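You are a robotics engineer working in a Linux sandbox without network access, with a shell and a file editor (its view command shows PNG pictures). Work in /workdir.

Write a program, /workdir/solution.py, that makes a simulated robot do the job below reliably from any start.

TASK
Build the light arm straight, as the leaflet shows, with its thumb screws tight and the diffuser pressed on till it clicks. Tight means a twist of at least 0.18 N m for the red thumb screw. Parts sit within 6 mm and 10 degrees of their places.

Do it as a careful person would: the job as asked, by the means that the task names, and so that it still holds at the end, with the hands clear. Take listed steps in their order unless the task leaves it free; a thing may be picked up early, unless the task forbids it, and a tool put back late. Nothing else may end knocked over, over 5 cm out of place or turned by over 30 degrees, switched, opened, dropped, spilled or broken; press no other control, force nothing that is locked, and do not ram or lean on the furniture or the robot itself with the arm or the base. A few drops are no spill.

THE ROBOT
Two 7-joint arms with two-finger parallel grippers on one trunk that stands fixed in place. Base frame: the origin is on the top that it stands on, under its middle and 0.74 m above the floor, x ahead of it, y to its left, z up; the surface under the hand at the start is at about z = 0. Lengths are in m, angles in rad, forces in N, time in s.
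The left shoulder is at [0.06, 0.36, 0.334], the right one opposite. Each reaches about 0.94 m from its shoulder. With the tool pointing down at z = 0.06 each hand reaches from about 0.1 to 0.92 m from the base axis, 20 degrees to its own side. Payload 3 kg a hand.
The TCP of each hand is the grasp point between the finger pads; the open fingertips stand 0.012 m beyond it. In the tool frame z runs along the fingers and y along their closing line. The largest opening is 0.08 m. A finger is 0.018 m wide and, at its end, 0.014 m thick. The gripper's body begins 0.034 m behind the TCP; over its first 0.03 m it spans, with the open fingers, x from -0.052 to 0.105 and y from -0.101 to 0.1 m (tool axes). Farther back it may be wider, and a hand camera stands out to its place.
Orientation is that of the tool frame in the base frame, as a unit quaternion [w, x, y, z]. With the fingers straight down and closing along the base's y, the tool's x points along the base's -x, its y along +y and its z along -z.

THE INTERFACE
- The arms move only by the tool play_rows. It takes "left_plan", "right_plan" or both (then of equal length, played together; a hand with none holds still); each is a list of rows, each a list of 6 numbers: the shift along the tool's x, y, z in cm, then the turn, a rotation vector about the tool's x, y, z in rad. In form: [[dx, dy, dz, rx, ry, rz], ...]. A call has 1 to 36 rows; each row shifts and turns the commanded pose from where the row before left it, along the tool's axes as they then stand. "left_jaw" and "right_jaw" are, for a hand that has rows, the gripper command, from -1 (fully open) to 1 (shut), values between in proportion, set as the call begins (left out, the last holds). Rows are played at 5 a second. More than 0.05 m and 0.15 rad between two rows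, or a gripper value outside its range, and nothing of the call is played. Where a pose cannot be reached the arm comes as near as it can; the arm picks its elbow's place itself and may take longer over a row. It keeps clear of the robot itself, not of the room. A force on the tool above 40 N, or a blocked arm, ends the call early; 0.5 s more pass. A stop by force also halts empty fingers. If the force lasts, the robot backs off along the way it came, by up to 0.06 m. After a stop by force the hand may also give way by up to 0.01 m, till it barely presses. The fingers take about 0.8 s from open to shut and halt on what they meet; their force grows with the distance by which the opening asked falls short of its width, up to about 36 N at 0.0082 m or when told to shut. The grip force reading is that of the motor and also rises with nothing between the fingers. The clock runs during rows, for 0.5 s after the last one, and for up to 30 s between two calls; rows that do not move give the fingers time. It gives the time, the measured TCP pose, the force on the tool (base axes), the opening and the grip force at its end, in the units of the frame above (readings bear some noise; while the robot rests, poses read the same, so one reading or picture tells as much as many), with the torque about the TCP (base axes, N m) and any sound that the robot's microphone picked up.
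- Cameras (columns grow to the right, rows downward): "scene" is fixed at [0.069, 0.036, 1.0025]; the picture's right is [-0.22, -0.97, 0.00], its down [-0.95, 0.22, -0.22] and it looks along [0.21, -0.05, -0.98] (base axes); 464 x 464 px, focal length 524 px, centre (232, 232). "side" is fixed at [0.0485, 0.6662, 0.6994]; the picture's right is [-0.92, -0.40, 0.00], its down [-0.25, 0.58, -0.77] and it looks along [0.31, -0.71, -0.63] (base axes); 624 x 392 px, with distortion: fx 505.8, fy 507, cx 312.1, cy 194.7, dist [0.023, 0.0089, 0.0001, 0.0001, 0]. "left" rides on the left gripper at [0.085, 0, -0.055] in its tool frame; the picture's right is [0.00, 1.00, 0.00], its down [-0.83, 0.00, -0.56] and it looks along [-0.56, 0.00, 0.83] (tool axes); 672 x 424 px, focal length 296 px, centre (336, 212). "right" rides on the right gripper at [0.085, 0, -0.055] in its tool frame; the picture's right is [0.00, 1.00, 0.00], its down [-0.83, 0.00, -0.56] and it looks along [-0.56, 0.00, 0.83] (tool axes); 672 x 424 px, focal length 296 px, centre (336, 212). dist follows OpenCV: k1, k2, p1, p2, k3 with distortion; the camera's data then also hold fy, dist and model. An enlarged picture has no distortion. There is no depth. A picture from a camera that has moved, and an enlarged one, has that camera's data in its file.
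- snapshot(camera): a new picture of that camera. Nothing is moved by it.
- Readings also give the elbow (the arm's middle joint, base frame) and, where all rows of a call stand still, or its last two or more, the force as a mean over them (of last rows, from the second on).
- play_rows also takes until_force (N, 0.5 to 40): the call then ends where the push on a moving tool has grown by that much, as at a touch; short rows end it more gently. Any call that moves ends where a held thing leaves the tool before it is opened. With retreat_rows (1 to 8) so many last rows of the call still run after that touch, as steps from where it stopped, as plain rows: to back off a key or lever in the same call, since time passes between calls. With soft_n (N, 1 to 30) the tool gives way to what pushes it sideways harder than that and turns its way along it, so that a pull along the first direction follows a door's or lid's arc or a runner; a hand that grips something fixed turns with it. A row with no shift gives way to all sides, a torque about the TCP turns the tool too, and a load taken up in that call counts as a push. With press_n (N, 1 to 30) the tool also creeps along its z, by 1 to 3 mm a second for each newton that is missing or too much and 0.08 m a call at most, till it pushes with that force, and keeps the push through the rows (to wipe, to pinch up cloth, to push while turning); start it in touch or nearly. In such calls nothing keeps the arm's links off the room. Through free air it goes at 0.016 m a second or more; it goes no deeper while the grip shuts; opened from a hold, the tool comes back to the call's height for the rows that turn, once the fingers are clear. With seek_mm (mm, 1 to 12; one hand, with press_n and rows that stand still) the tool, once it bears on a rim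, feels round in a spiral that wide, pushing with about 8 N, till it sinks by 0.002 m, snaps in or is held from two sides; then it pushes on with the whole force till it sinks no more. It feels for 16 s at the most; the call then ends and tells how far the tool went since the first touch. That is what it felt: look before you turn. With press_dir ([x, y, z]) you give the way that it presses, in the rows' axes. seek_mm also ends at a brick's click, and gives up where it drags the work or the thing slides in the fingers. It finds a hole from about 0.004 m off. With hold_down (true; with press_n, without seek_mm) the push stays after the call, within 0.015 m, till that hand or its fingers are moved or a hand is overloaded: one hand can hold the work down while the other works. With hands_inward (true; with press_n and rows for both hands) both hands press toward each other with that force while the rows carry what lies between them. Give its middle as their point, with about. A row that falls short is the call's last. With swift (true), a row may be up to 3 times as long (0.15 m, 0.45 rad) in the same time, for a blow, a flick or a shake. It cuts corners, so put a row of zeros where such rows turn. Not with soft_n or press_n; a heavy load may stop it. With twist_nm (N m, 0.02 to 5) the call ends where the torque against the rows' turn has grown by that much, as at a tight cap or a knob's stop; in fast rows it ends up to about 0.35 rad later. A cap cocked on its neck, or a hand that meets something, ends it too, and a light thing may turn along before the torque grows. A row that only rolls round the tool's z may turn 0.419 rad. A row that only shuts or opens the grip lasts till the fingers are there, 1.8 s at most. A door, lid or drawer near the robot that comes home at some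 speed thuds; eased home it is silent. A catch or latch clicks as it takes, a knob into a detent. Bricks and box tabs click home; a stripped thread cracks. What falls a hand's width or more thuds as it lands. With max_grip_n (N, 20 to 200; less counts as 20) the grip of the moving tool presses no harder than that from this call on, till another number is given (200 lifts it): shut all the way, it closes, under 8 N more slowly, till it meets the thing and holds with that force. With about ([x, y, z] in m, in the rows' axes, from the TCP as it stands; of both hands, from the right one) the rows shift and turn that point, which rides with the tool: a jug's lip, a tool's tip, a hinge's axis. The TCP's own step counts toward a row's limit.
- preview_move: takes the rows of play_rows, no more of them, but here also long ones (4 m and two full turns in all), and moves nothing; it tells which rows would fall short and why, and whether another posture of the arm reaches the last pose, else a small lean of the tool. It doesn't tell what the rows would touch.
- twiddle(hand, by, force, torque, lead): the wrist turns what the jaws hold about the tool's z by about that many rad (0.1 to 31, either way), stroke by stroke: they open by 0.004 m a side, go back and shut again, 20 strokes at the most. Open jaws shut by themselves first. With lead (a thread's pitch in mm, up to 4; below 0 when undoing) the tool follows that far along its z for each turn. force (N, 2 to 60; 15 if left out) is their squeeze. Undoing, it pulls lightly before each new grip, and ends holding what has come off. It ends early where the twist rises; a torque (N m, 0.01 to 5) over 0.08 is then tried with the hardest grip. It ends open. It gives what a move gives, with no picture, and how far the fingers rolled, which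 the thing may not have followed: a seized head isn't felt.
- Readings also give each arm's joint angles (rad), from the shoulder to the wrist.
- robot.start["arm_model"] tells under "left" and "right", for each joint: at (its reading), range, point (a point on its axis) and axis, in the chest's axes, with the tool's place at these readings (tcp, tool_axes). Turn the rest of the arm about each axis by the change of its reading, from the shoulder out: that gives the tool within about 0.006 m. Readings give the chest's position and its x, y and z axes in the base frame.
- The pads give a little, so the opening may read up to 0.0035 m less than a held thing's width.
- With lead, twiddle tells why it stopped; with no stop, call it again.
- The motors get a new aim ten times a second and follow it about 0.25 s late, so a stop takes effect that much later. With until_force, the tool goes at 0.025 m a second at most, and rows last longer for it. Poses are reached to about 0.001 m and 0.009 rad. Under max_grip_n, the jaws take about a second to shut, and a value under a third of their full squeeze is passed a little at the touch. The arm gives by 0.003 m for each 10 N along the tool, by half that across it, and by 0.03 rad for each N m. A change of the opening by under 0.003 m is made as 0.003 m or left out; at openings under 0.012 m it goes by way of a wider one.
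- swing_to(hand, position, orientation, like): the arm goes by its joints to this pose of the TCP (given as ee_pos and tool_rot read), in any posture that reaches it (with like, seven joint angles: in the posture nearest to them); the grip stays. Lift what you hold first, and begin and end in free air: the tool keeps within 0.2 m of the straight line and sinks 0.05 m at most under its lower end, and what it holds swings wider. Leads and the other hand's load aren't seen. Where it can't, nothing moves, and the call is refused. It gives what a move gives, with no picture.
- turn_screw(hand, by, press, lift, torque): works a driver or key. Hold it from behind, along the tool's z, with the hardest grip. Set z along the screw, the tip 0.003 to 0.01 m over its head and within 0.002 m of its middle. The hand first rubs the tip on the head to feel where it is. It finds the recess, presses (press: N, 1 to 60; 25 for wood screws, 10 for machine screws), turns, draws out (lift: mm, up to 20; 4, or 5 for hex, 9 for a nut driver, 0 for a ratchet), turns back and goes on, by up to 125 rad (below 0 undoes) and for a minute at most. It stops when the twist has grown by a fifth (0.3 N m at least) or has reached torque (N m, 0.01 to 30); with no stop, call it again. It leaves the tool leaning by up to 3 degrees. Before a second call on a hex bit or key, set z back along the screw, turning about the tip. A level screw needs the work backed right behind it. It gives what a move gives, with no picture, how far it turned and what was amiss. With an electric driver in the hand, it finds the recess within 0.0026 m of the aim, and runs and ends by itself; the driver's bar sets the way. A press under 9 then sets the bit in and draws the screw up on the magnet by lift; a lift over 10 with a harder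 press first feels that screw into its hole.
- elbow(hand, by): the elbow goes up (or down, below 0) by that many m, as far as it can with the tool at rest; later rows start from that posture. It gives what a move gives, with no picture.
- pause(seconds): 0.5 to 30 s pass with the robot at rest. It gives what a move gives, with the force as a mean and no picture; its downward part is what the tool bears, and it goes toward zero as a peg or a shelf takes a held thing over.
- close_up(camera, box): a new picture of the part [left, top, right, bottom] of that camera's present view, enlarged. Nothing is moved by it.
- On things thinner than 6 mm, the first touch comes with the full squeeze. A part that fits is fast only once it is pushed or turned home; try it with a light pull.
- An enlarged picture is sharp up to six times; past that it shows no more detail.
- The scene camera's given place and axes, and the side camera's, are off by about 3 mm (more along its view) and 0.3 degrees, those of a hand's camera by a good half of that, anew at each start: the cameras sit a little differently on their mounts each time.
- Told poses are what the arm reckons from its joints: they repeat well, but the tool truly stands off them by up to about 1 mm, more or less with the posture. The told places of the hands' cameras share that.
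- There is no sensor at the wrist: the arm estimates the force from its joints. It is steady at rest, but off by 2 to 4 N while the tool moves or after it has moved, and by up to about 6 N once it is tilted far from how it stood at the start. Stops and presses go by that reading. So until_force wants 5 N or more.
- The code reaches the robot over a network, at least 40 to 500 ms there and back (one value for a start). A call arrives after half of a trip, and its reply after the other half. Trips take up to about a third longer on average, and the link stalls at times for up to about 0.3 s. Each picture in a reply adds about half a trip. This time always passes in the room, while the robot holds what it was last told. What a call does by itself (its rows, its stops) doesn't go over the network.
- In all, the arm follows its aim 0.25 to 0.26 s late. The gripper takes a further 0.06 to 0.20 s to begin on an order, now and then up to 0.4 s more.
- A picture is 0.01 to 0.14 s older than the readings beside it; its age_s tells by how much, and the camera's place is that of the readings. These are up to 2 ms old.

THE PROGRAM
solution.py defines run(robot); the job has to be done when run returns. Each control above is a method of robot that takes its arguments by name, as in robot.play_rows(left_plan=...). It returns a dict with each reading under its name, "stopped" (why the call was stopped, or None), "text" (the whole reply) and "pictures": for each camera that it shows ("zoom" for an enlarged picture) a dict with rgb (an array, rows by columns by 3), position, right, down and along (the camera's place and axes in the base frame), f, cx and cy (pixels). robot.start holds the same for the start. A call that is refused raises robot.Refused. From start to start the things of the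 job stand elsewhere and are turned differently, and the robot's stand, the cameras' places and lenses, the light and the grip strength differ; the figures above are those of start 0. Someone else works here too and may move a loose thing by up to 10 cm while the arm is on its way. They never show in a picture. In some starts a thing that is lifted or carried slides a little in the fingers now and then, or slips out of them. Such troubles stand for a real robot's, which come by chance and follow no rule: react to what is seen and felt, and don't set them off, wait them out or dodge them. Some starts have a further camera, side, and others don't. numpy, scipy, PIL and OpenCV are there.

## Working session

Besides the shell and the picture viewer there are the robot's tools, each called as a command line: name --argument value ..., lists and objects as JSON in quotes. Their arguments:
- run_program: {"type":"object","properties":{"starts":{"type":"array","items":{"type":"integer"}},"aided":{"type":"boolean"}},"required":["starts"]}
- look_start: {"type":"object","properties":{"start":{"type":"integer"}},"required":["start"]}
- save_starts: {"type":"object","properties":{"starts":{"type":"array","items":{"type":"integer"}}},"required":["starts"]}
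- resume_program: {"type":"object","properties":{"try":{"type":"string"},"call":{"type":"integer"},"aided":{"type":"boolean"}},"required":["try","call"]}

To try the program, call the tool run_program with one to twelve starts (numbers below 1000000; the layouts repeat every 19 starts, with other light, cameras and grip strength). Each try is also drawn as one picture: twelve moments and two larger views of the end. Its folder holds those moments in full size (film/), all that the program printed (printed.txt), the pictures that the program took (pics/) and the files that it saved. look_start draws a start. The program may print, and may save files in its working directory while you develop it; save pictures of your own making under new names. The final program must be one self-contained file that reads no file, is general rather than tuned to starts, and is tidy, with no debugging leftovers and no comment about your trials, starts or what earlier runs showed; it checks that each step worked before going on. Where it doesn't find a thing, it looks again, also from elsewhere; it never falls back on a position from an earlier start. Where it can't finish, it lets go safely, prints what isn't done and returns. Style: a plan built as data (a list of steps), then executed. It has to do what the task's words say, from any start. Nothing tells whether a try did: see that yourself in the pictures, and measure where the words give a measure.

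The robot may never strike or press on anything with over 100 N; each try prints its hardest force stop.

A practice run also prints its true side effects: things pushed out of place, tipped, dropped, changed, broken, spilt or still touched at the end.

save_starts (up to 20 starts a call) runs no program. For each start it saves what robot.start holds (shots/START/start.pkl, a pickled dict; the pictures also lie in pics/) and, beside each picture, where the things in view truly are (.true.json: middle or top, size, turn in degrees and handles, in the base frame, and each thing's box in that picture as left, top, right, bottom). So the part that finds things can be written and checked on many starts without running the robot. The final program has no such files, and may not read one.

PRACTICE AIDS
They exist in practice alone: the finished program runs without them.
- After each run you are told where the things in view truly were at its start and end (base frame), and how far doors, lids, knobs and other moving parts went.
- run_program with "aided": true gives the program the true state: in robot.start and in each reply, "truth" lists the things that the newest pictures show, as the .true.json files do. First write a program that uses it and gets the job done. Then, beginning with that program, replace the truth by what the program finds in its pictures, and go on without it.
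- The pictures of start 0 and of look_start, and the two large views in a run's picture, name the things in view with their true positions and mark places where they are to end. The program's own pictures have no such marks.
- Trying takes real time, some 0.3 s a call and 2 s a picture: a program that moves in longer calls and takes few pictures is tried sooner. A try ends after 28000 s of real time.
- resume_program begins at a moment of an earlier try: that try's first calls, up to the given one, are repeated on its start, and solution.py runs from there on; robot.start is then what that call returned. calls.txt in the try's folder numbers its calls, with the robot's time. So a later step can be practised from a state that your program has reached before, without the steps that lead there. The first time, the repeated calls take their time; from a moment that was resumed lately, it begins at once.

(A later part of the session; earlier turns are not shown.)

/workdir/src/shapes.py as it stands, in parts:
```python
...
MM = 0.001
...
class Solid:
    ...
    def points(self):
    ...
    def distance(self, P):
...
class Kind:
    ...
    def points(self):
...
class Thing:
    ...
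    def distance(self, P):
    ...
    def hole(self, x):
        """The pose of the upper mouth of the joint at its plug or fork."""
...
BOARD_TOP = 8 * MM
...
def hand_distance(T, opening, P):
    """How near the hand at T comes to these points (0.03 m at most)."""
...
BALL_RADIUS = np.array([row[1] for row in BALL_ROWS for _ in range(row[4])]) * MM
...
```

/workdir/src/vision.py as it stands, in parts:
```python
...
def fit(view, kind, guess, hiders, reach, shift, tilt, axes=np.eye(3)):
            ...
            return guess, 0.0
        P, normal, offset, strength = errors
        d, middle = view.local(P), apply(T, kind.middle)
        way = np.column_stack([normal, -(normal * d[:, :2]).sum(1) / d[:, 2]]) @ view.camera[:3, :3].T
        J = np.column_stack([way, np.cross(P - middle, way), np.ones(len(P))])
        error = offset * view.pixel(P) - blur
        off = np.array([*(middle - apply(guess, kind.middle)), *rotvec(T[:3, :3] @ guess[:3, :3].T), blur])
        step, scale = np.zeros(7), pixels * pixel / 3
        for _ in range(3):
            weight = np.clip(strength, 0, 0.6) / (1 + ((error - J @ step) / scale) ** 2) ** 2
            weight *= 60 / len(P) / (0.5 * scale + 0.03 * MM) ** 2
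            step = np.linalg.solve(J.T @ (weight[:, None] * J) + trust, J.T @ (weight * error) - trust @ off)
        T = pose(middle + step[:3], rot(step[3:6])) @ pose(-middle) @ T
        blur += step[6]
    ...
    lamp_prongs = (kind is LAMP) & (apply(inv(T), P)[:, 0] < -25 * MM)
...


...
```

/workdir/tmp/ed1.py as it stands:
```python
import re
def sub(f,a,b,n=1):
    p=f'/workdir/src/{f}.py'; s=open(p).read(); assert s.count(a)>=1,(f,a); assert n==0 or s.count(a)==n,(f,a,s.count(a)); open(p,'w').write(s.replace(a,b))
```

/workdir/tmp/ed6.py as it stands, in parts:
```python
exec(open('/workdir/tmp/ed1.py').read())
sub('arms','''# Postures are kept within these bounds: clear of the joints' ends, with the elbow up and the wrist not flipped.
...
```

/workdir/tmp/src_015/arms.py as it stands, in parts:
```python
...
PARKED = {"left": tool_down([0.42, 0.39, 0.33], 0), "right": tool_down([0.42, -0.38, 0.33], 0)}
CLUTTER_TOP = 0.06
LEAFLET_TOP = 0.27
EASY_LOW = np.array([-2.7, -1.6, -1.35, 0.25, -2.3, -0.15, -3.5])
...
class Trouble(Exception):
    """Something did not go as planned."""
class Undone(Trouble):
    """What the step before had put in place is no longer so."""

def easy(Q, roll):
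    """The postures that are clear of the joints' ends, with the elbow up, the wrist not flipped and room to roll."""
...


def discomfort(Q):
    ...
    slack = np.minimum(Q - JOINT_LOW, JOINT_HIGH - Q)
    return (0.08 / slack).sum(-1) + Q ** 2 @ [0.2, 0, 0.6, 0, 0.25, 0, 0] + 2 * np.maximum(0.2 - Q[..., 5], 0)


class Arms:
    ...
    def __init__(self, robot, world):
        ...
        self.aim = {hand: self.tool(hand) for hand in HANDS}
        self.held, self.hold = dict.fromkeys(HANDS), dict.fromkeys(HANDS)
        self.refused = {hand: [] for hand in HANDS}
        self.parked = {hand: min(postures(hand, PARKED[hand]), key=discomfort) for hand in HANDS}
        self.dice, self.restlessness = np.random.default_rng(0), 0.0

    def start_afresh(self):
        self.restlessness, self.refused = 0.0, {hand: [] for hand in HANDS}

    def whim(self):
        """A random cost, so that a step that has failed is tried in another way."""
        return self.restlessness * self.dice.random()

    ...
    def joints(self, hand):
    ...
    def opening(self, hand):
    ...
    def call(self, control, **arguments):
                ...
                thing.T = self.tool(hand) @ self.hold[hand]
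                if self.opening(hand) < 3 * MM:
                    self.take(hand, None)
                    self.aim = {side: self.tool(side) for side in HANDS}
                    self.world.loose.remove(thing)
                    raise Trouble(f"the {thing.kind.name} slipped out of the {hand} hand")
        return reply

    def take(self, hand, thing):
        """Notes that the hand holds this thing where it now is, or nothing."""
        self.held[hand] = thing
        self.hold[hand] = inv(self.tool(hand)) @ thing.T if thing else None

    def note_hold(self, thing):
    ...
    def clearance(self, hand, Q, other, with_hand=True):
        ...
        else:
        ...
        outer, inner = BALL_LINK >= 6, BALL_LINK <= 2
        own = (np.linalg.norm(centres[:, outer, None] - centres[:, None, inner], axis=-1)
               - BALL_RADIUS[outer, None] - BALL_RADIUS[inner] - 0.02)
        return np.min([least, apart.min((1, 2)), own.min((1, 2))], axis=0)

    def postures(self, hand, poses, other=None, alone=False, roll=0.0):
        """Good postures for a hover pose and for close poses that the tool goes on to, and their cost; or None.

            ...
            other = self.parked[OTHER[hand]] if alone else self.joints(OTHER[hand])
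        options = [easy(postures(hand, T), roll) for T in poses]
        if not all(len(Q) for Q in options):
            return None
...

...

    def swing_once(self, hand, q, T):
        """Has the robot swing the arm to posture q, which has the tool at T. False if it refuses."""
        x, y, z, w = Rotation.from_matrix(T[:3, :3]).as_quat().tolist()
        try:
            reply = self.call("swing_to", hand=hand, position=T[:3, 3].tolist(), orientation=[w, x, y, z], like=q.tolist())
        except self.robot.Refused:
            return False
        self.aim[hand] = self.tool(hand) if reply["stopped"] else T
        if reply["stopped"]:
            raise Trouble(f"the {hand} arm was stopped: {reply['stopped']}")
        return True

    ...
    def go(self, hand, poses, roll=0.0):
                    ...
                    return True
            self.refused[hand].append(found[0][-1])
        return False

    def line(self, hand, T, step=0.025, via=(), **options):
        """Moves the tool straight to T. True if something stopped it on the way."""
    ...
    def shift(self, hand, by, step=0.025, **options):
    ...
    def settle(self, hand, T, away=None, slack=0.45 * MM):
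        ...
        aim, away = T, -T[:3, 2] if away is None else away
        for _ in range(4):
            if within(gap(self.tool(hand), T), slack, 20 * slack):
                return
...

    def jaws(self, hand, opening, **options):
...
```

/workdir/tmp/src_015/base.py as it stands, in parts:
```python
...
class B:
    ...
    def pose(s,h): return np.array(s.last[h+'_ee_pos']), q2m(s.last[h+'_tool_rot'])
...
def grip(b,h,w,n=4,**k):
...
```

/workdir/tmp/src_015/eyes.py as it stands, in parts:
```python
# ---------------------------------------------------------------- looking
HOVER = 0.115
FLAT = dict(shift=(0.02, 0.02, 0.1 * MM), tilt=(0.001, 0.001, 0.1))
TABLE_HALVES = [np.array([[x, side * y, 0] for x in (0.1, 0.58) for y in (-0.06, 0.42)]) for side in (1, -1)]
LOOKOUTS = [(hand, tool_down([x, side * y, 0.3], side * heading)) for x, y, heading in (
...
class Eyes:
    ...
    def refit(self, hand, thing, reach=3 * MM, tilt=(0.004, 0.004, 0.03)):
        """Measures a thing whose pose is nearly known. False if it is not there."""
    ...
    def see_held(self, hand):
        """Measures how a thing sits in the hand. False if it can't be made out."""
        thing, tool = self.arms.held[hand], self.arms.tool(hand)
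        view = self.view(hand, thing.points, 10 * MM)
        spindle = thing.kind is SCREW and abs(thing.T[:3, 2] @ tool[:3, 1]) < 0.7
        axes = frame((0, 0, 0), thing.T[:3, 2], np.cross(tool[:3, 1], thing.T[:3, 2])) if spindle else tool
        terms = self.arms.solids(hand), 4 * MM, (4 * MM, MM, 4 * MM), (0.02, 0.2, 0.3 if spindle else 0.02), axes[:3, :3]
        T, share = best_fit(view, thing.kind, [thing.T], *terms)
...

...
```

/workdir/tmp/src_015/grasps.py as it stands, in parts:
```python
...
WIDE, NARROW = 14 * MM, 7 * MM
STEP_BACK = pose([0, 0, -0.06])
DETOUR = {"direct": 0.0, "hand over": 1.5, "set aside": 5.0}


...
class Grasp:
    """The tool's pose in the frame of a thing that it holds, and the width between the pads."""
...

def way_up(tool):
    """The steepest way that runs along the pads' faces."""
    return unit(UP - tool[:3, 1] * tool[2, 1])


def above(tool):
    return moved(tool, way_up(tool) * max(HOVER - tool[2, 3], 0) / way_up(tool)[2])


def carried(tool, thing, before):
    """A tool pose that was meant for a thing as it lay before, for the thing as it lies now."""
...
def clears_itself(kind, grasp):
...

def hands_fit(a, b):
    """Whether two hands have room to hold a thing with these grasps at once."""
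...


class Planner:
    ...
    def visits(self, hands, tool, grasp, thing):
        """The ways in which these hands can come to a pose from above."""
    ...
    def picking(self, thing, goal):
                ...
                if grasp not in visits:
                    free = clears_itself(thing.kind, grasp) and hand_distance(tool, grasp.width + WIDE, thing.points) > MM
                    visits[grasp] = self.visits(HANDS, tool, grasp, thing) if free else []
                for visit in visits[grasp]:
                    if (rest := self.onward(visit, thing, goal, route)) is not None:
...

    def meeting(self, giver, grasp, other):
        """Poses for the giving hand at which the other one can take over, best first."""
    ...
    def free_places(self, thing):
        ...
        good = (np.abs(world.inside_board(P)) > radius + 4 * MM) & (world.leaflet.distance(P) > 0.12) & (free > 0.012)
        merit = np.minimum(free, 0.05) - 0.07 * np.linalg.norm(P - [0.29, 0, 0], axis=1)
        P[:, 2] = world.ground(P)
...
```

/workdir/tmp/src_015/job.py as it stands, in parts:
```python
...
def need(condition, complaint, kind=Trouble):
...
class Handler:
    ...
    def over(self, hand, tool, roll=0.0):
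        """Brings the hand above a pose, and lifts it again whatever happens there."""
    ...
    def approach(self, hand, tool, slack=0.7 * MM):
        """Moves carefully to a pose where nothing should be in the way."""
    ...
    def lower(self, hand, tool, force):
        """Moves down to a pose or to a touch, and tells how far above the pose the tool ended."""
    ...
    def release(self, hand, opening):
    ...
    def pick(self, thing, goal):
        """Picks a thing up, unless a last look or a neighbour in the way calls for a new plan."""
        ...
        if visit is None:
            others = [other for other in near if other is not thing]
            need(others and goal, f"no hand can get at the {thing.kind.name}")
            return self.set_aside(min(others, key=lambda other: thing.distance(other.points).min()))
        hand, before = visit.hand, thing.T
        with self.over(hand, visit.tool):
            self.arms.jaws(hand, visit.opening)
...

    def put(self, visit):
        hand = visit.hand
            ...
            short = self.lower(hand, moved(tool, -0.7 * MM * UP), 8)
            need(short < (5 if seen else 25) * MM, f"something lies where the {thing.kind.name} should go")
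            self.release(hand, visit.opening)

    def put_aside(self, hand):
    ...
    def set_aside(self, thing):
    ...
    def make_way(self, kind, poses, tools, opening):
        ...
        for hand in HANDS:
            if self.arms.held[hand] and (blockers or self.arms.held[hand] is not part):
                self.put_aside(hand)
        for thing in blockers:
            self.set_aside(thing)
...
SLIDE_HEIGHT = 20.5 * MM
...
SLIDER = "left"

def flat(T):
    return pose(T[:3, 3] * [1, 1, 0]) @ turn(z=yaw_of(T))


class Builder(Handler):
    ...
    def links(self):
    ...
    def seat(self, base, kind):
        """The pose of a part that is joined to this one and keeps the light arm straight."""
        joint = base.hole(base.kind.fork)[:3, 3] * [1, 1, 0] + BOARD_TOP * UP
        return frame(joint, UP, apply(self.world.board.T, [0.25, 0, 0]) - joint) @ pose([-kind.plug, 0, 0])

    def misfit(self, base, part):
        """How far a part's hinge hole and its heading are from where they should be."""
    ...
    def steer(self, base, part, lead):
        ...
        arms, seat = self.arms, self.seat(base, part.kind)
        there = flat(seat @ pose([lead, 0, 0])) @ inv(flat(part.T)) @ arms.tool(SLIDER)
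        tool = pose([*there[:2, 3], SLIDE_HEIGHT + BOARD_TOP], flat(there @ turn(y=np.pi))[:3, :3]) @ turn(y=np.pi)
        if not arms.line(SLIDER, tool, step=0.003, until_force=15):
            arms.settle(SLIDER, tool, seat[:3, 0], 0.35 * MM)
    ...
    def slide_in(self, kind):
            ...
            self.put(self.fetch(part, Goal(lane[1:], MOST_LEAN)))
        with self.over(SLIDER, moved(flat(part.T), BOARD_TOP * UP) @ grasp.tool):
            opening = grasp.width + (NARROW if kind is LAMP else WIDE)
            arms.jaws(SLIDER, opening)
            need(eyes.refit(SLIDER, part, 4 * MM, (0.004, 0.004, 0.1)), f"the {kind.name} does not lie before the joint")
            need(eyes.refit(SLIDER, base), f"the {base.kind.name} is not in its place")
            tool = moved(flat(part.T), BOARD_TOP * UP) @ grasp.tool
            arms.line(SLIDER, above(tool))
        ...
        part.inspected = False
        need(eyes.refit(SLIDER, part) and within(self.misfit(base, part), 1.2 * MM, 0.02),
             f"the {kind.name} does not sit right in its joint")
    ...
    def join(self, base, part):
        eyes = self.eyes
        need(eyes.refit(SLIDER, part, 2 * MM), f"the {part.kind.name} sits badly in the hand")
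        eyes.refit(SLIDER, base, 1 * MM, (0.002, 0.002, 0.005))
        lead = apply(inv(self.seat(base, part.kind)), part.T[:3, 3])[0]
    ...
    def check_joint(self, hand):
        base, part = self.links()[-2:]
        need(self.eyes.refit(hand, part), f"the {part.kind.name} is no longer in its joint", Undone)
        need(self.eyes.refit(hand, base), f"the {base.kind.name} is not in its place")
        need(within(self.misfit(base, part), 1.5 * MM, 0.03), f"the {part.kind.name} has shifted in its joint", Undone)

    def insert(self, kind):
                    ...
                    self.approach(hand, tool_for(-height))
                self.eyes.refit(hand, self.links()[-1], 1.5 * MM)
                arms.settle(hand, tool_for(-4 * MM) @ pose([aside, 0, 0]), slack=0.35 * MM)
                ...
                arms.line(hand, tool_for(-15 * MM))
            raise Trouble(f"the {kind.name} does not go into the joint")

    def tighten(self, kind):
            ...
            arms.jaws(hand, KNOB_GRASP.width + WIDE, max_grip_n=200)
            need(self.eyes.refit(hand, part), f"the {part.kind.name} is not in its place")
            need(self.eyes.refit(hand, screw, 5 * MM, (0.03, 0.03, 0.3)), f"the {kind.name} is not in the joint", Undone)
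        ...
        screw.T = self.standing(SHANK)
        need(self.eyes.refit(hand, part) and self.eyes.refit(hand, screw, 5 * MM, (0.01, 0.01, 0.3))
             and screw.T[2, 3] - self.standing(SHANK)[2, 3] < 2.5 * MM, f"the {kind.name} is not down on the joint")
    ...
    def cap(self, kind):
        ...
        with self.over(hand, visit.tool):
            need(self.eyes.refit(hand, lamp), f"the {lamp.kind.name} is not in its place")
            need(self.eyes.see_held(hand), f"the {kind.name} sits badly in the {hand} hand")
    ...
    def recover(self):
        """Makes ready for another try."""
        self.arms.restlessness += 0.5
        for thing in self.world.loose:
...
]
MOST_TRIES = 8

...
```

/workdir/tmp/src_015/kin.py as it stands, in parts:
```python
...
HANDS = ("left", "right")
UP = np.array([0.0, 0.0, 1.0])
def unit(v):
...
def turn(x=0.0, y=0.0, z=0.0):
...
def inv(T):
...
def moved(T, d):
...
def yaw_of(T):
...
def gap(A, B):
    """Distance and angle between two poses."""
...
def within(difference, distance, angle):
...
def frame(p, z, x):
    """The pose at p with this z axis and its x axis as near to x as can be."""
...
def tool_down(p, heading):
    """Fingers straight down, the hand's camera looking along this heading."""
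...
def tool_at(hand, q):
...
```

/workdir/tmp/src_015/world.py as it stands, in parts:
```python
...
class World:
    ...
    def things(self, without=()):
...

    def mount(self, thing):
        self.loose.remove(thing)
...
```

```bash
cd /workdir && sed -n 47,60p runs/015_start27/log.txt | cut -c1-230; sed -n 334,376p runs/015_start27/log.txt | cut -c1-230; grep -n "" runs/015_start27/calls.txt | sed -n 1,3p; wc -l runs/015_start27/calls.txt
```

```text
PICKING short gold arm aside: left tool [333.6 -66.4  22.6] z [ 0. -0. -1.] y [ 0.32  0.95 -0.  ] lean 0 open 29 cost 0.44 | grasp [ 0.   0.  14.8] z [ 0.  0. -1.] w 15.4 [0.1s cpu]
    36.3 swing_to left {} -> [333.2 -66.5 114.6] F[-2.0, 1.5, 0.1] w 0.0800 gf 0 q[ 0.8   0.26  0.19  2.38 -0.1   0.5   0.74] (2.4s)
    38.2 play_rows left {'left_plan': 1, 'left_jaw': 0.2649999999999999} -> [333.3 -66.3 114.6] F[-2.2, 1.6, 0.0] w 0.0293 gf 0  (0.8s)
    39.4 pause right {'seconds': 0.5} -> [ 419.8 -379.7  329.9] F[0.7, -0.1, 0.5] w 0.0800 gf 0  (0.8s)
  view 8 left f 940
REFIT True short gold arm share 0.89 (1) [334.27 -67.84   8.05] yaw 161.35 up [0.006 0.    1.   ] moved [ 0.74 -1.42  0.16] 0.4deg [0.1s cpu]
    40.9 play_rows left {'left_plan': 1} -> [334.  -67.8 114.9] F[-1.8, 1.6, -0.5] w 0.0293 gf 0  (0.6s)
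    45.3 play_rows left {'left_plan': 4, 'until_force': 10} -> [334.  -68.1  22.7] F[-3.2, -0.1, -1.4] w 0.0293 gf 0  (2.4s)
    46.5 play_rows left {'left_plan': 1, 'left_jaw': 1.0, 'max_grip_n': 200} -> [334.  -68.1  22.9] F[-2.8, -0.1, -1.0] w 0.0154 gf 28  (1.1s)
===== Trying to slide the long blue arm into the grip: the short gold arm slipped out of the left hand
SURVEY
    50.7 swing_to left {} -> [419.8 390.2 329.5] F[-2.2, 2.4, -0.5] w 0.0000 gf 20 q[-0.01 -0.58 -0.07  2.64 -0.04  1.09 -0.04] (1.6s)
    52.0 pause right {'seconds': 0.5} -> [ 419.9 -379.6  329.9] F[0.6, -0.3, 0.6] w 0.0800 gf 0  (0.8s)
  view 9 scene f 775
PICKING short gold arm goal: left tool [178.7 -88.9  19.7] z [ 0.12 -0.12 -0.98] y [-0.7  -0.71 -0.  ] lean 10 open 29 cost 0.87 | grasp [-2.   0.  20.1] z [ 0.17  0.   -0.98] w 15.4 [1.5s cpu]
   465.8 swing_to left {} -> [287.5 -94.1 137.2] F[-2.4, 3.7, -1.9] w 0.0228 gf 0 q[ 0.61  0.21  0.46  2.46 -0.54  0.36 -1.8 ] (2.0s)
   467.1 swing_to left {} -> [178.3 -89.3 115.5] F[-1.3, 2.5, -0.1] w 0.0228 gf 0 q[ 0.66  0.19  0.58  2.58 -0.66  0.3  -2.08] (0.7s)
   468.5 play_rows left {'left_plan': 1, 'left_jaw': 0.2649999999999999} -> [178.4 -89.2 115.3] F[-2.0, 3.1, 0.1] w 0.0298 gf 0  (0.6s)
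   469.8 pause right {'seconds': 0.5} -> [ 419.9 -380.   330. ] F[1.4, 0.5, -0.2] w 0.0385 gf 0  (0.8s)
  view 46 left f 1011
REFIT True short gold arm share 0.81 (6) [181.3  -90.37  -0.46] yaw -44.46 up [0.01  0.025 1.   ] moved [ 0.8  -0.11 -0.27] 1.3deg [0.2s cpu]
   471.4 play_rows left {'left_plan': 1} -> [177.7 -91.1 115. ] F[-2.3, 3.1, -0.3] w 0.0298 gf 0  (0.7s)
   476.0 play_rows left {'left_plan': 4, 'until_force': 10} -> [179.4 -89.6  19.5] F[-3.2, 0.7, -1.1] w 0.0298 gf 0  (2.6s)
   477.3 play_rows left {'left_plan': 1, 'left_jaw': 1.0, 'max_grip_n': 200} -> [179.3 -89.6  19.6] F[-2.8, 0.8, -1.4] w 0.0152 gf 28  (1.0s)
   479.6 play_rows left {'left_plan': 8} -> [177.5 -90.6 115. ] F[-2.7, 1.2, -0.5] w 0.0110 gf 0  (2.4s)
===== Trying to slide the short gold arm into the blue one: the short gold arm slipped out of the left hand
SURVEY
   481.7 swing_to left {} -> [177.7 -90.7 115.1] F[-2.7, 1.5, -0.9] w 0.0000 gf 22 q[ 0.69  0.2   0.56  2.57 -0.7   0.32 -2.03] (0.5s)
         >> stopped (left hand): the held thing left the tool; the commanded pose is now the measured one
         stopped: stopped (left hand): the held thing left the tool; the commanded pose is now the measured one
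===== Trying to slide the short gold arm into the blue one: the left arm was stopped: stopped (left hand): the held thing left the tool; the commanded pose is now the measured one
SURVEY
   485.3 swing_to left {} -> [419.4 390.3 329.9] F[-3.3, 1.2, -2.4] w 0.0000 gf 22 q[-0.07 -0.58 -0.02  2.64 -0.01  1.08 -0.07] (2.1s)
   486.6 pause right {'seconds': 0.5} -> [ 419.9 -380.   330. ] F[1.6, 0.6, 0.1] w 0.0385 gf 0  (0.6s)
  view 47 scene f 775
     identify red thumb screw 0.95 [ 431.76 -150.41   58.41] yaw -88.92 up [-0.005  0.001  1.   ]
     identify short gold arm 0.97 [114.23 -24.55   1.58] yaw 124.66 up [ 0.057 -0.125  0.99 ]
     identify video lamp 0.00 [467.24 577.3    0.  ] yaw 45.00 up [0. 0. 1.]
     identify video lamp 0.00 [323.39 586.81   0.02] yaw 77.79 up [-0. -0.  1.]
     identify video lamp 0.00 [293.94 586.31   0.05] yaw 74.98 up [-0. -0.  1.]
     identify white diffuser 0.00 [424.99 576.65   0.  ] yaw 0.00 up [0. 0. 1.]
   489.5 pause right {'seconds': 0.5} -> [ 419.9 -380.   330. ] F[1.7, 0.7, -0.1] w 0.0385 gf 0  (1.4s)
  view 48 scene f 737
     identify red thumb screw 0.94 [ 376.29 -350.28   27.  ] yaw 70.56 up [0.911 0.075 0.405]
     identify video lamp 0.11 [ 257.62 -350.54   14.23] yaw -24.39 up [ 0.185 -0.187  0.965]
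     identify video lamp 0.84 [ 212.13 -257.27    5.56] yaw 26.12 up [ 0.147 -0.091  0.985]
     identify white diffuser 0.93 [ 264.05 -343.73    7.39] yaw 3.95 up [-0.013  0.221  0.975]
SURVEYED thumb [ 432. -150.   36.]; gold [114. -26.  10.]; thumb [ 379. -330.   18.]; lamp [ 199. -263.   14.]; diffuser [ 264. -346.   15.] [2.1s cpu]
INSPECT short gold arm [114.23 -24.55   1.58] yaw 124.66 up [ 0.057 -0.125  0.99 ]
   495.5 swing_to right {} -> [153.1 -26.  120. ] F[0.8, 0.1, 0.2] w 0.0385 gf 0 q[ 2.25 -0.2  -1.07  2.88 -0.45  0.4  -1.53] (3.1s)
   496.8 pause right {'seconds': 0.5} -> [153.3 -26.  120.1] F[0.8, 0.1, 0.1] w 0.0385 gf 0  (0.8s)
  view 49 right f 1244
     identify short gold arm 0.96 [115.93 -26.44  -0.63] yaw -55.59 up [0.    0.002 1.   ]
INSPECTED [0.9s cpu]
PICKING short gold arm goal: None [0.8s cpu]
===== Trying to slide the short gold arm into the blue one: no hand can get at the short gold arm
SURVEY
1:1 1.1 s play_rows
2:2 2.5 s play_rows
3:3 4.6 s swing_to
264 runs/015_start27/calls.txt
```

```bash
cd /workdir && cat src/e10.py; cut -c1-220 runs/017_start22/printed.txt | head -30; grep -n "REFUSED" runs/015_start*/log.txt | cut -c1-260 | head -30
```

```text
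def run(robot):
    arms = Arms(robot, World())
    if robot.start["time_s"] < 100:
        hand = "right"
        print(arms.joints(hand))
        T = arms.tool(hand)
        for depth in (0.02, 0.05, 0.1):
            print(depth, robot.preview_move(right_plan=rows_through([T, moved(T, -depth * UP)], 0.03))["text"][:900])
        arms.line(hand, moved(T, -0.07 * UP))
        print(arms.joints(hand), arms.tool(hand)[:3, 3])
        return
    hand = "left"
    q0 = arms.joints(hand); T0 = arms.tool(hand)
    print(q0)
    def attempt(q, name):
        ok = arms.swing_once(hand, q, tool_at(hand, q))
        print(name, np.round(q, 2), ok, np.round(arms.joints(hand), 2))
        return ok
    target = np.array([0.528, 0.174, 0.309, 2.526, -0.125, 0.452, -0.677])
    cands = [("far", target), ("half", (q0 + target) / 2), ("q6 big", q0 + 0.7 * np.eye(7)[5]), ("quarter", (3 * q0 + target) / 4),
             ("q6 small", q0 + 0.3 * np.eye(7)[5]), ("q7", q0 - 0.5 * np.eye(7)[6]), ("q5", q0 + 0.4 * np.eye(7)[4]), ("q1", q0 + 0.2 * np.eye(7)[0])]
    for name, q in cands:
        if attempt(q, name):
            if not attempt(q0, "back"):
                break
    print("elbow", robot.elbow(hand=hand, by=0.05)["left_joint angles"])
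[ 0.063 -0.216  0.639  2.651 -1.724 -0.106  1.798]
far [ 0.53  0.17  0.31  2.53 -0.12  0.45 -0.68] False [ 0.06 -0.22  0.64  2.65 -1.72 -0.11  1.8 ]
half [ 0.3  -0.02  0.47  2.59 -0.92  0.17  0.56] False [ 0.06 -0.22  0.64  2.65 -1.72 -0.11  1.8 ]
q6 big [ 0.06 -0.22  0.64  2.65 -1.72  0.59  1.8 ] True [ 0.07 -0.22  0.63  2.65 -1.72  0.6   1.8 ]
back [ 0.06 -0.22  0.64  2.65 -1.72 -0.11  1.8 ] True [ 0.16 -0.2   0.54  2.66 -1.7  -0.08  1.77]
quarter [ 0.18 -0.12  0.56  2.62 -1.32  0.03  1.18] True [ 0.18 -0.12  0.56  2.62 -1.36  0.03  1.21]
back [ 0.06 -0.22  0.64  2.65 -1.72 -0.11  1.8 ] True [ 0.07 -0.22  0.63  2.65 -1.75 -0.1   1.82]
q6 small [ 0.06 -0.22  0.64  2.65 -1.72  0.19  1.8 ] True [ 0.08 -0.21  0.62  2.65 -1.72  0.19  1.78]
back [ 0.06 -0.22  0.64  2.65 -1.72 -0.11  1.8 ] True [ 0.13 -0.21  0.58  2.66 -1.71 -0.09  1.77]
q7 [ 0.06 -0.22  0.64  2.65 -1.72 -0.11  1.3 ] True [ 0.03 -0.23  0.67  2.66 -1.66 -0.12  1.25]
back [ 0.06 -0.22  0.64  2.65 -1.72 -0.11  1.8 ] True [ 0.12 -0.21  0.58  2.66 -1.7  -0.1   1.77]
q5 [ 0.06 -0.22  0.64  2.65 -1.32 -0.11  1.8 ] True [ 0.04 -0.22  0.66  2.66 -1.29 -0.11  1.76]
back [ 0.06 -0.22  0.64  2.65 -1.72 -0.11  1.8 ] True [ 0.11 -0.21  0.59  2.66 -1.7  -0.1   1.77]
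q1 [ 0.26 -0.22  0.64  2.65 -1.72 -0.11  1.8 ] True [ 0.25 -0.22  0.65  2.65 -1.72 -0.11  1.8 ]
back [ 0.06 -0.22  0.64  2.65 -1.72 -0.11  1.8 ] True [ 0.15 -0.2   0.55  2.66 -1.7  -0.09  1.76]
elbow [0.152, -0.206, 0.548, 2.66, -1.7, -0.093, 1.759]
runs/015_start22/log.txt:587:   REFUSED swing_to {'hand': 'left', 'position': array([0.364, 0.011, 0.115]), 'orientation': [9.53696877340779e-05, 0.7250631228542839, 0.6886817222143827, 0.0009717351738861528], 'like': array([ 0.528,  0.174,  0.309,  2.526, -0.
runs/015_start22/log.txt:588:   REFUSED swing_to {'hand': 'left', 'position': array([ 0.313, -0.027,  0.15 ]), 'orientation': [0.13106983563750504, 0.5290386203507478, 0.837224063673815, 0.04466210439330782], 'like': array([ 0.371,  0.06 ,  0.59 ,  2.61 , -0.6
runs/015_start22/log.txt:589:   REFUSED swing_to {'hand': 'left', 'position': array([0.418, 0.107, 0.121]), 'orientation': [0.13993179283214638, 0.5065405574467672, 0.8462836231630716, 0.08740587041088267], 'like': array([ 0.468,  0.091,  0.055,  2.664, -1.053
runs/015_start22/log.txt:590:   REFUSED swing_to {'hand': 'left', 'position': array([0.42, 0.39, 0.33]), 'orientation': [-0.0, 0.0, 1.0, -0.0], 'like': array([-0.071, -0.582, -0.012,  2.639, -0.007,  1.085, -0.077])} it found no way there; nothing moved
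runs/015_start22/log.txt:591:   REFUSED swing_to {'hand': 'left', 'position': array([0.515, 0.2  , 0.39 ]), 'orientation': [0.37157667511133174, 0.12388737788414997, 0.9049679086092483, 0.16617995216511874], 'like': array([ 0.063, -0.496,  0.312,  2.612, -0.85
runs/015_start22/log.txt:592:   REFUSED swing_to {'hand': 'left', 'position': array([0.604, 0.253, 0.39 ]), 'orientation': [0.24973428442342666, 0.0043705417884105525, 0.9323585972992955, 0.261383112671965], 'like': array([ 0.252, -0.146,  0.097,  2.216, -0.85
runs/015_start22/log.txt:593:   REFUSED swing_to {'hand': 'left', 'position': array([0.364, 0.011, 0.115]), 'orientation': [9.53696877340779e-05, 0.7250631228542839, 0.6886817222143827, 0.0009717351738861528], 'like': array([ 0.867,  0.165, -0.012,  2.528, -0.
runs/015_start22/log.txt:594:   REFUSED swing_to {'hand': 'left', 'position': array([ 0.376, -0.021,  0.209]), 'orientation': [0.17975517344560218, 0.7227350879918325, 0.6653221250986894, 0.05185113363412239], 'like': array([ 0.758, -0.048,  0.089,  2.612, -0.
runs/015_start22/log.txt:595:   REFUSED swing_to {'hand': 'left', 'position': array([0.615, 0.466, 0.444]), 'orientation': [0.35313521540599657, -0.1290897244966428, 0.9180779311080172, 0.1255558643869893], 'like': array([ 0.01 , -0.291, -0.194,  2.349, -0.676
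runs/015_start22/log.txt:596:   REFUSED swing_to {'hand': 'left', 'position': array([0.42, 0.39, 0.33]), 'orientation': [-0.0, 0.0, 1.0, -0.0], 'like': array([-0.071, -0.582, -0.012,  2.639, -0.007,  1.085, -0.077])} it found no way there; nothing moved
runs/015_start22/log.txt:597:   REFUSED swing_to {'hand': 'left', 'position': array([0.474, 0.207, 0.299]), 'orientation': [0.35876128975373794, 0.2130662229963073, 0.8941474985140038, 0.16246037207107392], 'like': array([-0.114, -0.494,  0.437,  2.795, -1.143
runs/015_start22/log.txt:598:   REFUSED swing_to {'hand': 'left', 'position': array([0.531, 0.177, 0.463]), 'orientation': [0.38321037014998516, 0.22833586911556428, 0.8760000766103039, 0.1834023142261103], 'like': array([ 0.481, -0.477, -0.033,  2.455, -0.95 
runs/015_start22/log.txt:599:   REFUSED swing_to {'hand': 'left', 'position': array([0.364, 0.011, 0.115]), 'orientation': [9.53696877340779e-05, 0.7250631228542839, 0.6886817222143827, 0.0009717351738861528], 'like': array([ 0.241,  0.201,  0.578,  2.522, -0.
runs/015_start22/log.txt:600:   REFUSED swing_to {'hand': 'left', 'position': array([0.34 , 0.001, 0.157]), 'orientation': [0.19813595818452862, 0.5714633824625376, 0.7949845122341245, 0.046597960112489345], 'like': array([ 0.123,  0.025,  0.69 ,  2.653, -1.10
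runs/015_start22/log.txt:601:   REFUSED swing_to {'hand': 'left', 'position': array([0.314, 0.069, 0.165]), 'orientation': [0.20145361514684573, 0.6412181935172772, 0.7314138663782452, 0.11527976976179465], 'like': array([ 0.432, -0.203,  0.349,  2.859, -1.177
runs/015_start22/log.txt:602:   REFUSED swing_to {'hand': 'left', 'position': array([0.42, 0.39, 0.33]), 'orientation': [-0.0, 0.0, 1.0, -0.0], 'like': array([-0.071, -0.582, -0.012,  2.639, -0.007,  1.085, -0.077])} it found no way there; nothing moved
runs/015_start22/log.txt:603:   REFUSED swing_to {'hand': 'left', 'position': array([0.564, 0.329, 0.41 ]), 'orientation': [0.34833976367125613, -0.025374157363218876, 0.9190066437486151, 0.1828724963723805], 'like': array([-0.083, -0.431,  0.181,  2.522, -0.8
runs/015_start22/log.txt:604:   REFUSED swing_to {'hand': 'left', 'position': array([0.346, 0.225, 0.314]), 'orientation': [0.17360749550884516, 0.16031753698832996, 0.9540693415062111, 0.1841478113772909], 'like': array([ 0.445, -0.857,  0.226,  2.92 , -0.394
runs/015_start22/log.txt:607:   REFUSED swing_to {'hand': 'left', 'position': array([0.42, 0.39, 0.33]), 'orientation': [-0.0, 0.0, 1.0, -0.0], 'like': array([-0.071, -0.582, -0.012,  2.639, -0.007,  1.085, -0.077])} it found no way there; nothing moved
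runs/015_start27/log.txt:251:   REFUSED swing_to {'hand': 'right', 'position': array([ 0.364, -0.007,  0.115]), 'orientation': [-0.05395339212693692, 0.7672319621841166, -0.635544351047774, -0.06728688975105675], 'like': array([ 0.563,  0.166,  0.289,  2.573, 
runs/015_start29/log.txt:303:   REFUSED swing_to {'hand': 'right', 'position': array([ 0.345, -0.014,  0.224]), 'orientation': [-0.4192409846771904, 0.5694178517167884, -0.568650090193518, -0.42028250241479387], 'like': array([ 0.465, -0.127,  0.145,  2.77 ,  
runs/015_start31/log.txt:401:   REFUSED swing_to {'hand': 'right', 'position': array([ 0.295, -0.014,  0.224]), 'orientation': [-0.4205660246892987, 0.568436525419336, -0.5677258813288834, -0.42153464758614495], 'like': array([ 0.594, -0.234,  0.123,  2.885,  
runs/015_start34/log.txt:305:   REFUSED swing_to {'hand': 'right', 'position': array([ 0.335, -0.008,  0.217]), 'orientation': [-0.09659872290363078, 0.9014341739932743, 0.32809520748389265, 0.2654028099258794], 'like': array([ 0.391, -0.17 ,  0.33 ,  2.742, -
runs/015_start34/log.txt:307:   REFUSED swing_to {'hand': 'right', 'position': array([ 0.335, -0.008,  0.217]), 'orientation': [-0.09659872290363078, 0.9014341739932743, 0.32809520748389265, 0.2654028099258794], 'like': array([ 0.391, -0.17 ,  0.33 ,  2.742, -
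```

```bash
cd /workdir && cat > tmp/ed_a.py <<'EOF'
exec(open('/workdir/tmp/ed1.py').read())
# ---- arms
sub('arms','+ 2 * np.maximum(0.2 - Q[..., 5], 0)','+ 4 * np.maximum(0.25 - Q[..., 5], 0)')
sub('arms','CLUTTER_TOP = 0.06\n','HOVER = 0.115\nCLUTTER_TOP = 0.06\n')
sub('eyes','HOVER = 0.115\n','')
WAY='''def way_up(tool):
    """The steepest way that runs along the pads' faces."""
    return unit(UP - tool[:3, 1] * tool[2, 1])


def above(tool):
    return moved(tool, way_up(tool) * max(HOVER - tool[2, 3], 0) / way_up(tool)[2])


'''
sub('grasps',WAY,'')
sub('arms','def easy(Q, roll):',WAY+'def easy(Q, roll):')
sub('arms','''        self.held, self.hold = dict.fromkeys(HANDS), dict.fromkeys(HANDS)
        self.refused = {hand: [] for hand in HANDS}
''','''        self.held, self.hold, self.gauge = dict.fromkeys(HANDS), dict.fromkeys(HANDS), dict.fromkeys(HANDS)
''')
sub('arms','''        self.dice, self.restlessness = np.random.default_rng(0), 0.0

    def start_afresh(self):
        self.restlessness, self.refused = 0.0, {hand: [] for hand in HANDS}
''','''        self.dice = np.random.default_rng(0)
        self.start_afresh()

    def start_afresh(self):
        """Forgets the failures of a step: how many, the postures that were refused and the poses that weren't reached."""
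        self.failures, self.refused, self.unreached = 0, {hand: [] for hand in HANDS}, {hand: [] for hand in HANDS}
''')
sub('arms','return self.restlessness * self.dice.random()','return 0.5 * min(self.failures, 6) * self.dice.random()')
sub('arms','''                if self.opening(hand) < 3 * MM:
                    self.take(hand, None)
                    self.aim = {side: self.tool(side) for side in HANDS}
                    self.world.loose.remove(thing)
                    raise''','''                if self.opening(hand) < MM:
                    self.take(hand, None)
                    self.aim = {side: self.tool(side) for side in HANDS}
                    self.world.forget(thing)
                    self.jaws(hand, 0.02)
                    raise''')
sub('arms','''        self.held[hand] = thing
        self.hold''','''        self.held[hand], self.gauge[hand] = thing, self.opening(hand)
        self.hold''')
sub('world','''    def mount(self, thing):''','''    def forget(self, thing):
        self.loose = [other for other in self.loose if other is not thing]

    def mount(self, thing):''')
sub('eyes','        self.world.loose.remove(thing)\n','        self.world.forget(thing)\n')
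sub('arms','''        own = (np.linalg.norm(centres[:, outer, None] - centres[:, None, inner], axis=-1)
               - BALL_RADIUS[outer, None] - BALL_RADIUS[inner] - 0.02)
        return np.min([least, apart.min((1, 2)), own.min((1, 2))], axis=0)
''','''        own, across = (np.linalg.norm(centres[:, outer, None] - base, axis=-1) - BALL_RADIUS[outer, None] - BALL_RADIUS[inner] - 0.02
                       for base in (centres[:, None, inner], theirs[inner]))
        return np.min([least, apart.min((1, 2)), own.min((1, 2)), across.min((1, 2))], axis=0)
''')
sub('arms','''        options = [easy(postures(hand, T), roll) for T in poses]
''','''        if alone and any(within(gap(poses[-1], T), 0.015, 0.2) for T in self.unreached[hand][-5:]):
            return None
        options = [easy(postures(hand, T), roll) for T in poses]
''')
sub('arms','''    def swing_once(self, hand, q, T):
        """Has the robot swing the arm to posture q, which has the tool at T. False if it refuses."""
''','''    def swing_once(self, hand, q, T, halvings=3):
        """Has the robot swing the arm to posture q, which has the tool at T. False if it refuses even in short stretches."""
''')
sub('arms','''        except self.robot.Refused:
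            return False
''','''        except self.robot.Refused:
            half = (self.joints(hand) + q) / 2
            return (halvings > 0 and self.swing_once(hand, half, tool_at(hand, half), halvings - 1)
                    and self.swing_once(hand, q, T, halvings - 1))
''')
sub('arms','''        for _ in range(3):
            found = self.postures(hand, poses, roll=roll)
            if found is None:
                return False
''','''        if self.tool(hand)[2, 3] < HOVER - 0.02:
            self.line(hand, above(self.tool(hand)), step=0.012)
        for _ in range(3):
            found = self.postures(hand, poses, roll=roll)
            if found is None:
                break
''')
sub('arms','''            self.refused[hand].append(found[0][-1])
        return False
''','''            self.refused[hand].append(found[0][-1])
        self.unreached[hand].append(poses[-1])
        return False
''')
# ---- eyes
sub('eyes','''        thing, tool = self.arms.held[hand], self.arms.tool(hand)
        view = self.view(hand, thing.points, 10 * MM)
''','''        thing, tool = self.arms.held[hand], self.arms.tool(hand)
        view = self.view(hand, thing.points, 10 * MM)
        if abs(self.arms.opening(hand) - self.arms.gauge[hand]) > 3.5 * MM:
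            return False
''')
# ---- grasps
sub('grasps','''def hands_fit(a, b):''','''def passes(tool, opening, thing):
    """Whether the open hand gets down to this pose without touching the thing that it is to grip."""
    return all(hand_distance(moved(tool, height * way_up(tool)), opening, thing.points) > MM
               for height in np.arange(0, 25, 4) * MM)


def hands_fit(a, b):''')
sub('grasps','''                    free = clears_itself(thing.kind, grasp) and hand_distance(tool, grasp.width + WIDE, thing.points) > MM
                    visits[grasp] = self.visits(HANDS, tool, grasp, thing) if free else []
''','''                    free = clears_itself(thing.kind, grasp) and passes(tool, grasp.width + WIDE, thing)
                    found = self.visits(HANDS, tool, grasp, thing) if free else []
                    visits[grasp] = [visit for visit in found if passes(tool, visit.opening, thing)]
''')
sub('grasps','merit = np.minimum(free, 0.05) - 0.07 * np.linalg.norm(P - [0.29, 0, 0], axis=1)','merit = np.minimum(free, 0.04) - 0.07 * np.linalg.norm(P - [0.29, 0, 0], axis=1) - 0.3 * np.maximum(0.25 - P[:, 0], 0)')
sub('grasps','''    def meeting(self, giver, grasp, other):''','''    def dragging(self, thing):
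        """How shut fingers can bear on a thing's top and draw it into the open: a visit and a shift; or None."""
        world, P, options = self.world, thing.points + 2 * MM * UP, []
        around = world.things([thing]) + [world.mounts, world.leaflet]
        spot = thing.points[P[:, 2] > P[:, 2].max() - 1.5 * MM].mean(0) + FINGERTIP * UP

        def space(shift, others):
            return min(other.distance(P + shift).min() for other in others)

        tightest = min(space(0, around + [world.board]), MM) - 0.5 * MM
        for heading, length in product(np.arange(12) * np.pi / 6, (0.03, 0.06)):
            way = np.array([np.cos(heading), np.sin(heading), 0])
            if any(space(part * length * way, around + [world.board]) < tightest for part in np.linspace(0.2, 1, 5)):
                continue
            gain = 40 * min(space(length * way, around), 0.06)
            for lean, side in product((0, 0.3, 0.6), (1, -1)):
                tool, shut = frame(spot, -UP - np.tan(lean) * way, side * way), Grasp(np.eye(4), 0)
                options += [(visit.cost - gain, visit, length * way) for visit in self.visits(HANDS, tool, shut, thing)
                            if self.visits([visit.hand], moved(tool, length * way), shut, thing)]
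        return min(options, key=lambda option: option[0])[1:] if options else None

    def meeting(self, giver, grasp, other):''')
sub('grasps','STEP_BACK = pose([0, 0, -0.06])\n','STEP_BACK = pose([0, 0, -0.06])\nFINGERTIP = 13.5 * MM\n')
# ---- job
sub('job','''            others = [other for other in near if other is not thing]
            need(others and goal, f"no hand can get at the {thing.kind.name}")
            return self.set_aside(min(others, key=lambda other: thing.distance(other.points).min()))
''','''            others = [other for other in near if other is not thing]
            if others and goal:
                return self.set_aside(min(others, key=lambda other: thing.distance(other.points).min()))
            return self.drag(thing)
''')
sub('job','''    def put(self, visit):''','''    def drag(self, thing):
        """Draws a thing that no hand can grip into the open."""
        found = self.planner.dragging(thing)
        need(found, f"no hand can get at the {thing.kind.name}")
        (visit, shift), before = found, thing.middle
        hand = visit.hand
        with self.over(hand, visit.tool):
            self.arms.jaws(hand, 0)
            need(self.eyes.refit(hand, thing, tilt=(0.05, 0.05, 0.1)), f"the {thing.kind.name} is no longer where it was")
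            tool = moved(visit.tool, thing.middle - before)
            self.approach(hand, moved(tool, 4 * MM * UP))
            self.lower(hand, moved(tool, -6 * MM * UP), 5)
            self.arms.shift(hand, shift, step=0.004, press_n=7, press_dir=(-tool[2, :3]).tolist())
            thing.T, thing.inspected = moved(thing.T, shift), False

    def put(self, visit):''')
sub('job','''            need(short < (5 if seen else 25) * MM, f"something lies where the {thing.kind.name} should go")
            self.release(hand, visit.opening)
''','''            need(short < 5 * MM or not seen, f"something lies where the {thing.kind.name} should go")
            self.release(hand, visit.opening if seen else max(visit.opening, 0.04))
''')
sub('job','''        for _ in range(3):
            self.pick(thing, None)''','''        for _ in range(4):
            self.pick(thing, None)''')
sub('job','''            if self.arms.held[hand] and (blockers or self.arms.held[hand] is not part):
                self.put_aside(hand)
''','''            held = self.arms.held[hand]
            if held and (blockers or held is not part or self.arms.failures > 2 or not self.eyes.see_held(hand)):
                self.put_aside(hand)
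''')
sub('job','''def flat(T):
    return pose(T[:3, 3] * [1, 1, 0]) @ turn(z=yaw_of(T))
''','''def flat(T):
    """A pose laid flat on the board."""
    return pose([*T[:2, 3], BOARD_TOP]) @ turn(z=yaw_of(T))
''')
sub('job','''        joint = base.hole(base.kind.fork)[:3, 3] * [1, 1, 0] + BOARD_TOP * UP
''','''        joint = flat(base.hole(base.kind.fork))[:3, 3]
''')
sub('job','''    def misfit(self, base, part):''','''    def measure(self, hand, link, *terms):
        """Measures a part that lies flat on the board. False if it is not there."""
        link.T = flat(link.T)
        self.arms.note_hold(link)
        return self.eyes.refit(hand, link, *terms)

    def misfit(self, base, part):''')
sub('job','''        there = flat(seat @ pose([lead, 0, 0])) @ inv(flat(part.T)) @ arms.tool(SLIDER)
        tool = pose([*there[:2, 3], SLIDE_HEIGHT + BOARD_TOP], flat(there @ turn(y=np.pi))[:3, :3]) @ turn(y=np.pi)
''','''        there = seat @ pose([lead, 0, 0]) @ inv(flat(part.T)) @ arms.tool(SLIDER)
        tool = flat(there @ turn(y=np.pi)) @ tool_down([0, 0, SLIDE_HEIGHT], 0)
''')
sub('job','with self.over(SLIDER, moved(flat(part.T), BOARD_TOP * UP) @ grasp.tool):','with self.over(SLIDER, flat(part.T) @ grasp.tool):')
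sub('job','tool = moved(flat(part.T), BOARD_TOP * UP) @ grasp.tool','tool = flat(part.T) @ grasp.tool')
sub('job','eyes.refit(SLIDER, part, 4 * MM, (0.004, 0.004, 0.1))','self.measure(SLIDER, part, 4 * MM, (0.004, 0.004, 0.1))')
sub('job','need(eyes.refit(SLIDER, base), ','need(self.measure(SLIDER, base), ')
sub('job','need(eyes.refit(SLIDER, part) and','need(self.measure(SLIDER, part) and')
sub('job','''        eyes = self.eyes
        need(eyes.refit(SLIDER, part, 2 * MM), ''','''        need(self.measure(SLIDER, part, 2 * MM), ''')
sub('job','        eyes.refit(SLIDER, base, 1 * MM','        self.measure(SLIDER, base, 1 * MM')
sub('job','            eyes.refit(SLIDER, part, 2 * MM)','            self.measure(SLIDER, part, 2 * MM)')
sub('job','''        need(self.eyes.refit(hand, part), f"the {part.kind.name} is no longer in its joint", Undone)
        need(self.eyes.refit(hand, base), f"the {base.kind.name} is not in its place")
        need(within(self.misfit(base, part), 1.5 * MM, 0.03), f"the {part.kind.name} has shifted in its joint", Undone)
''','''        need(self.measure(hand, part) and within(self.misfit(base, part), 5 * MM, 0.03),
             f"the {part.kind.name} has shifted in its joint", Undone)
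''')
sub('job','self.eyes.refit(hand, self.links()[-1], 1.5 * MM)','self.measure(hand, self.links()[-1], 1.5 * MM)')
sub('job','raise Trouble(f"the {kind.name} does not go into the joint")','raise Undone(f"the {kind.name} does not go into the joint")')
sub('job','need(self.eyes.refit(hand, part), f"the {part.kind.name} is not in its place")','need(self.measure(hand, part), f"the {part.kind.name} is not in its place")')
sub('job','need(self.eyes.refit(hand, part) and self','need(self.measure(hand, part) and self')
sub('job','need(self.eyes.refit(hand, lamp), ','need(self.measure(hand, lamp), ')
sub('job','self.arms.restlessness += 0.5','self.arms.failures += 1')
sub('job','MOST_TRIES = 8','MOST_TRIES = 12')
EOF
python3 tmp/ed_a.py && grep -n "restless\|eyes = \|eyes, " src/{arms,eyes,grasps,job}.py; grep -n "REFIT.*\(long blue\|short gold\|video lamp\)" runs/015_start35/log.txt | awk '{print $2,$3,$4,$7,$9,$10,$11,$12}' | head -50
```

```text
src/job.py:15:        self.eyes = Eyes(robot, self.arms, self.world)
src/job.py:242:        arms, eyes, base = self.arms, self.eyes, self.links()[-1]
True long blue 0.93 [210.49 148.05 7.98] yaw
True long blue 0.94 [317.16 75.75 7.47] yaw
True long blue 0.84 [318.26 76.03 7.94] yaw
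True long blue 0.84 [316.33 102.85 8.6 ]
True long blue 0.84 [316.15 102.11 8.51] yaw
True long blue 0.94 [316.6 102.75 8.14] yaw
True long blue 0.82 [313.69 104.26 7.71] yaw
True long blue 0.82 [314.04 104.33 7.53] yaw
True long blue 0.90 [314.79 104.16 7.97] yaw
True long blue 0.91 [313.95 103.86 8.01] yaw
True short gold 0.93 [234.77 34.65 8.07] yaw
True short gold 0.90 [315.63 10.35 7.36] yaw
True long blue 0.83 [315.69 102.01 7.82] yaw
True short gold 0.78 [317.05 10.68 8.28] yaw
True long blue 0.93 [315.9 102.03 8.34] yaw
True short gold 0.75 [316.45 36.62 8.88] yaw
True short gold 0.77 [316.59 36.6 9.11] yaw
True short gold 0.75 [315.67 36.59 9.62] yaw
True short gold 0.74 [315.78 36.29 9.77] yaw
True short gold 0.91 [316.14 34.99 9.6 ]
True short gold 0.82 [314.65 36.17 7.3 ]
True long blue 0.79 [314.75 104.64 7.97] yaw
True short gold 0.91 [315.97 34.41 8.78] yaw
True long blue 0.92 [315.81 102.07 7.97] yaw
True short gold 0.72 [317.37 33.65 8.34] yaw
True long blue 0.96 [315.97 102.22 8.28] yaw
True short gold 0.74 [316.14 37.36 8.87] yaw
True short gold 0.73 [316.02 37.6 9.3 ]
True short gold 0.74 [316.01 36.49 9.59] yaw
True short gold 0.91 [316.08 35.13 9.59] yaw
True short gold 0.81 [314.4 36.01 7.47] yaw
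True long blue 0.80 [314.66 104.61 7.55] yaw
True short gold 0.90 [315.82 34.41 8.52] yaw
True long blue 0.92 [315.76 101.61 7.45] yaw
True short gold 0.73 [316.77 33.9 8.35] yaw
True long blue 0.96 [315.66 101.85 7.87] yaw
True short gold 0.73 [316.38 37.84 9.25] yaw
True short gold 0.74 [315.73 36.03 9.57] yaw
True short gold 0.92 [315.85 34.85 9.47] yaw
True short gold 0.83 [315.21 35.34 9.57] yaw
True long blue 0.87 [315.81 102.44 7.8 ]
True short gold 0.93 [315.97 34.19 8.57] yaw
True long blue 0.96 [316.09 101.69 7.89] yaw
True short gold 0.73 [317.32 33.65 8.36] yaw
True long blue 0.96 [315.97 102.12 8.22] yaw
True short gold 0.74 [316.02 37.24 8.89] yaw
True short gold 0.77 [316.04 37.37 9.44] yaw
True short gold 0.75 [316.24 35.93 9.76] yaw
True short gold 0.91 [316.35 34.66 9.65] yaw
True short gold 0.93 [316.02 33.95 8.62] yaw
```

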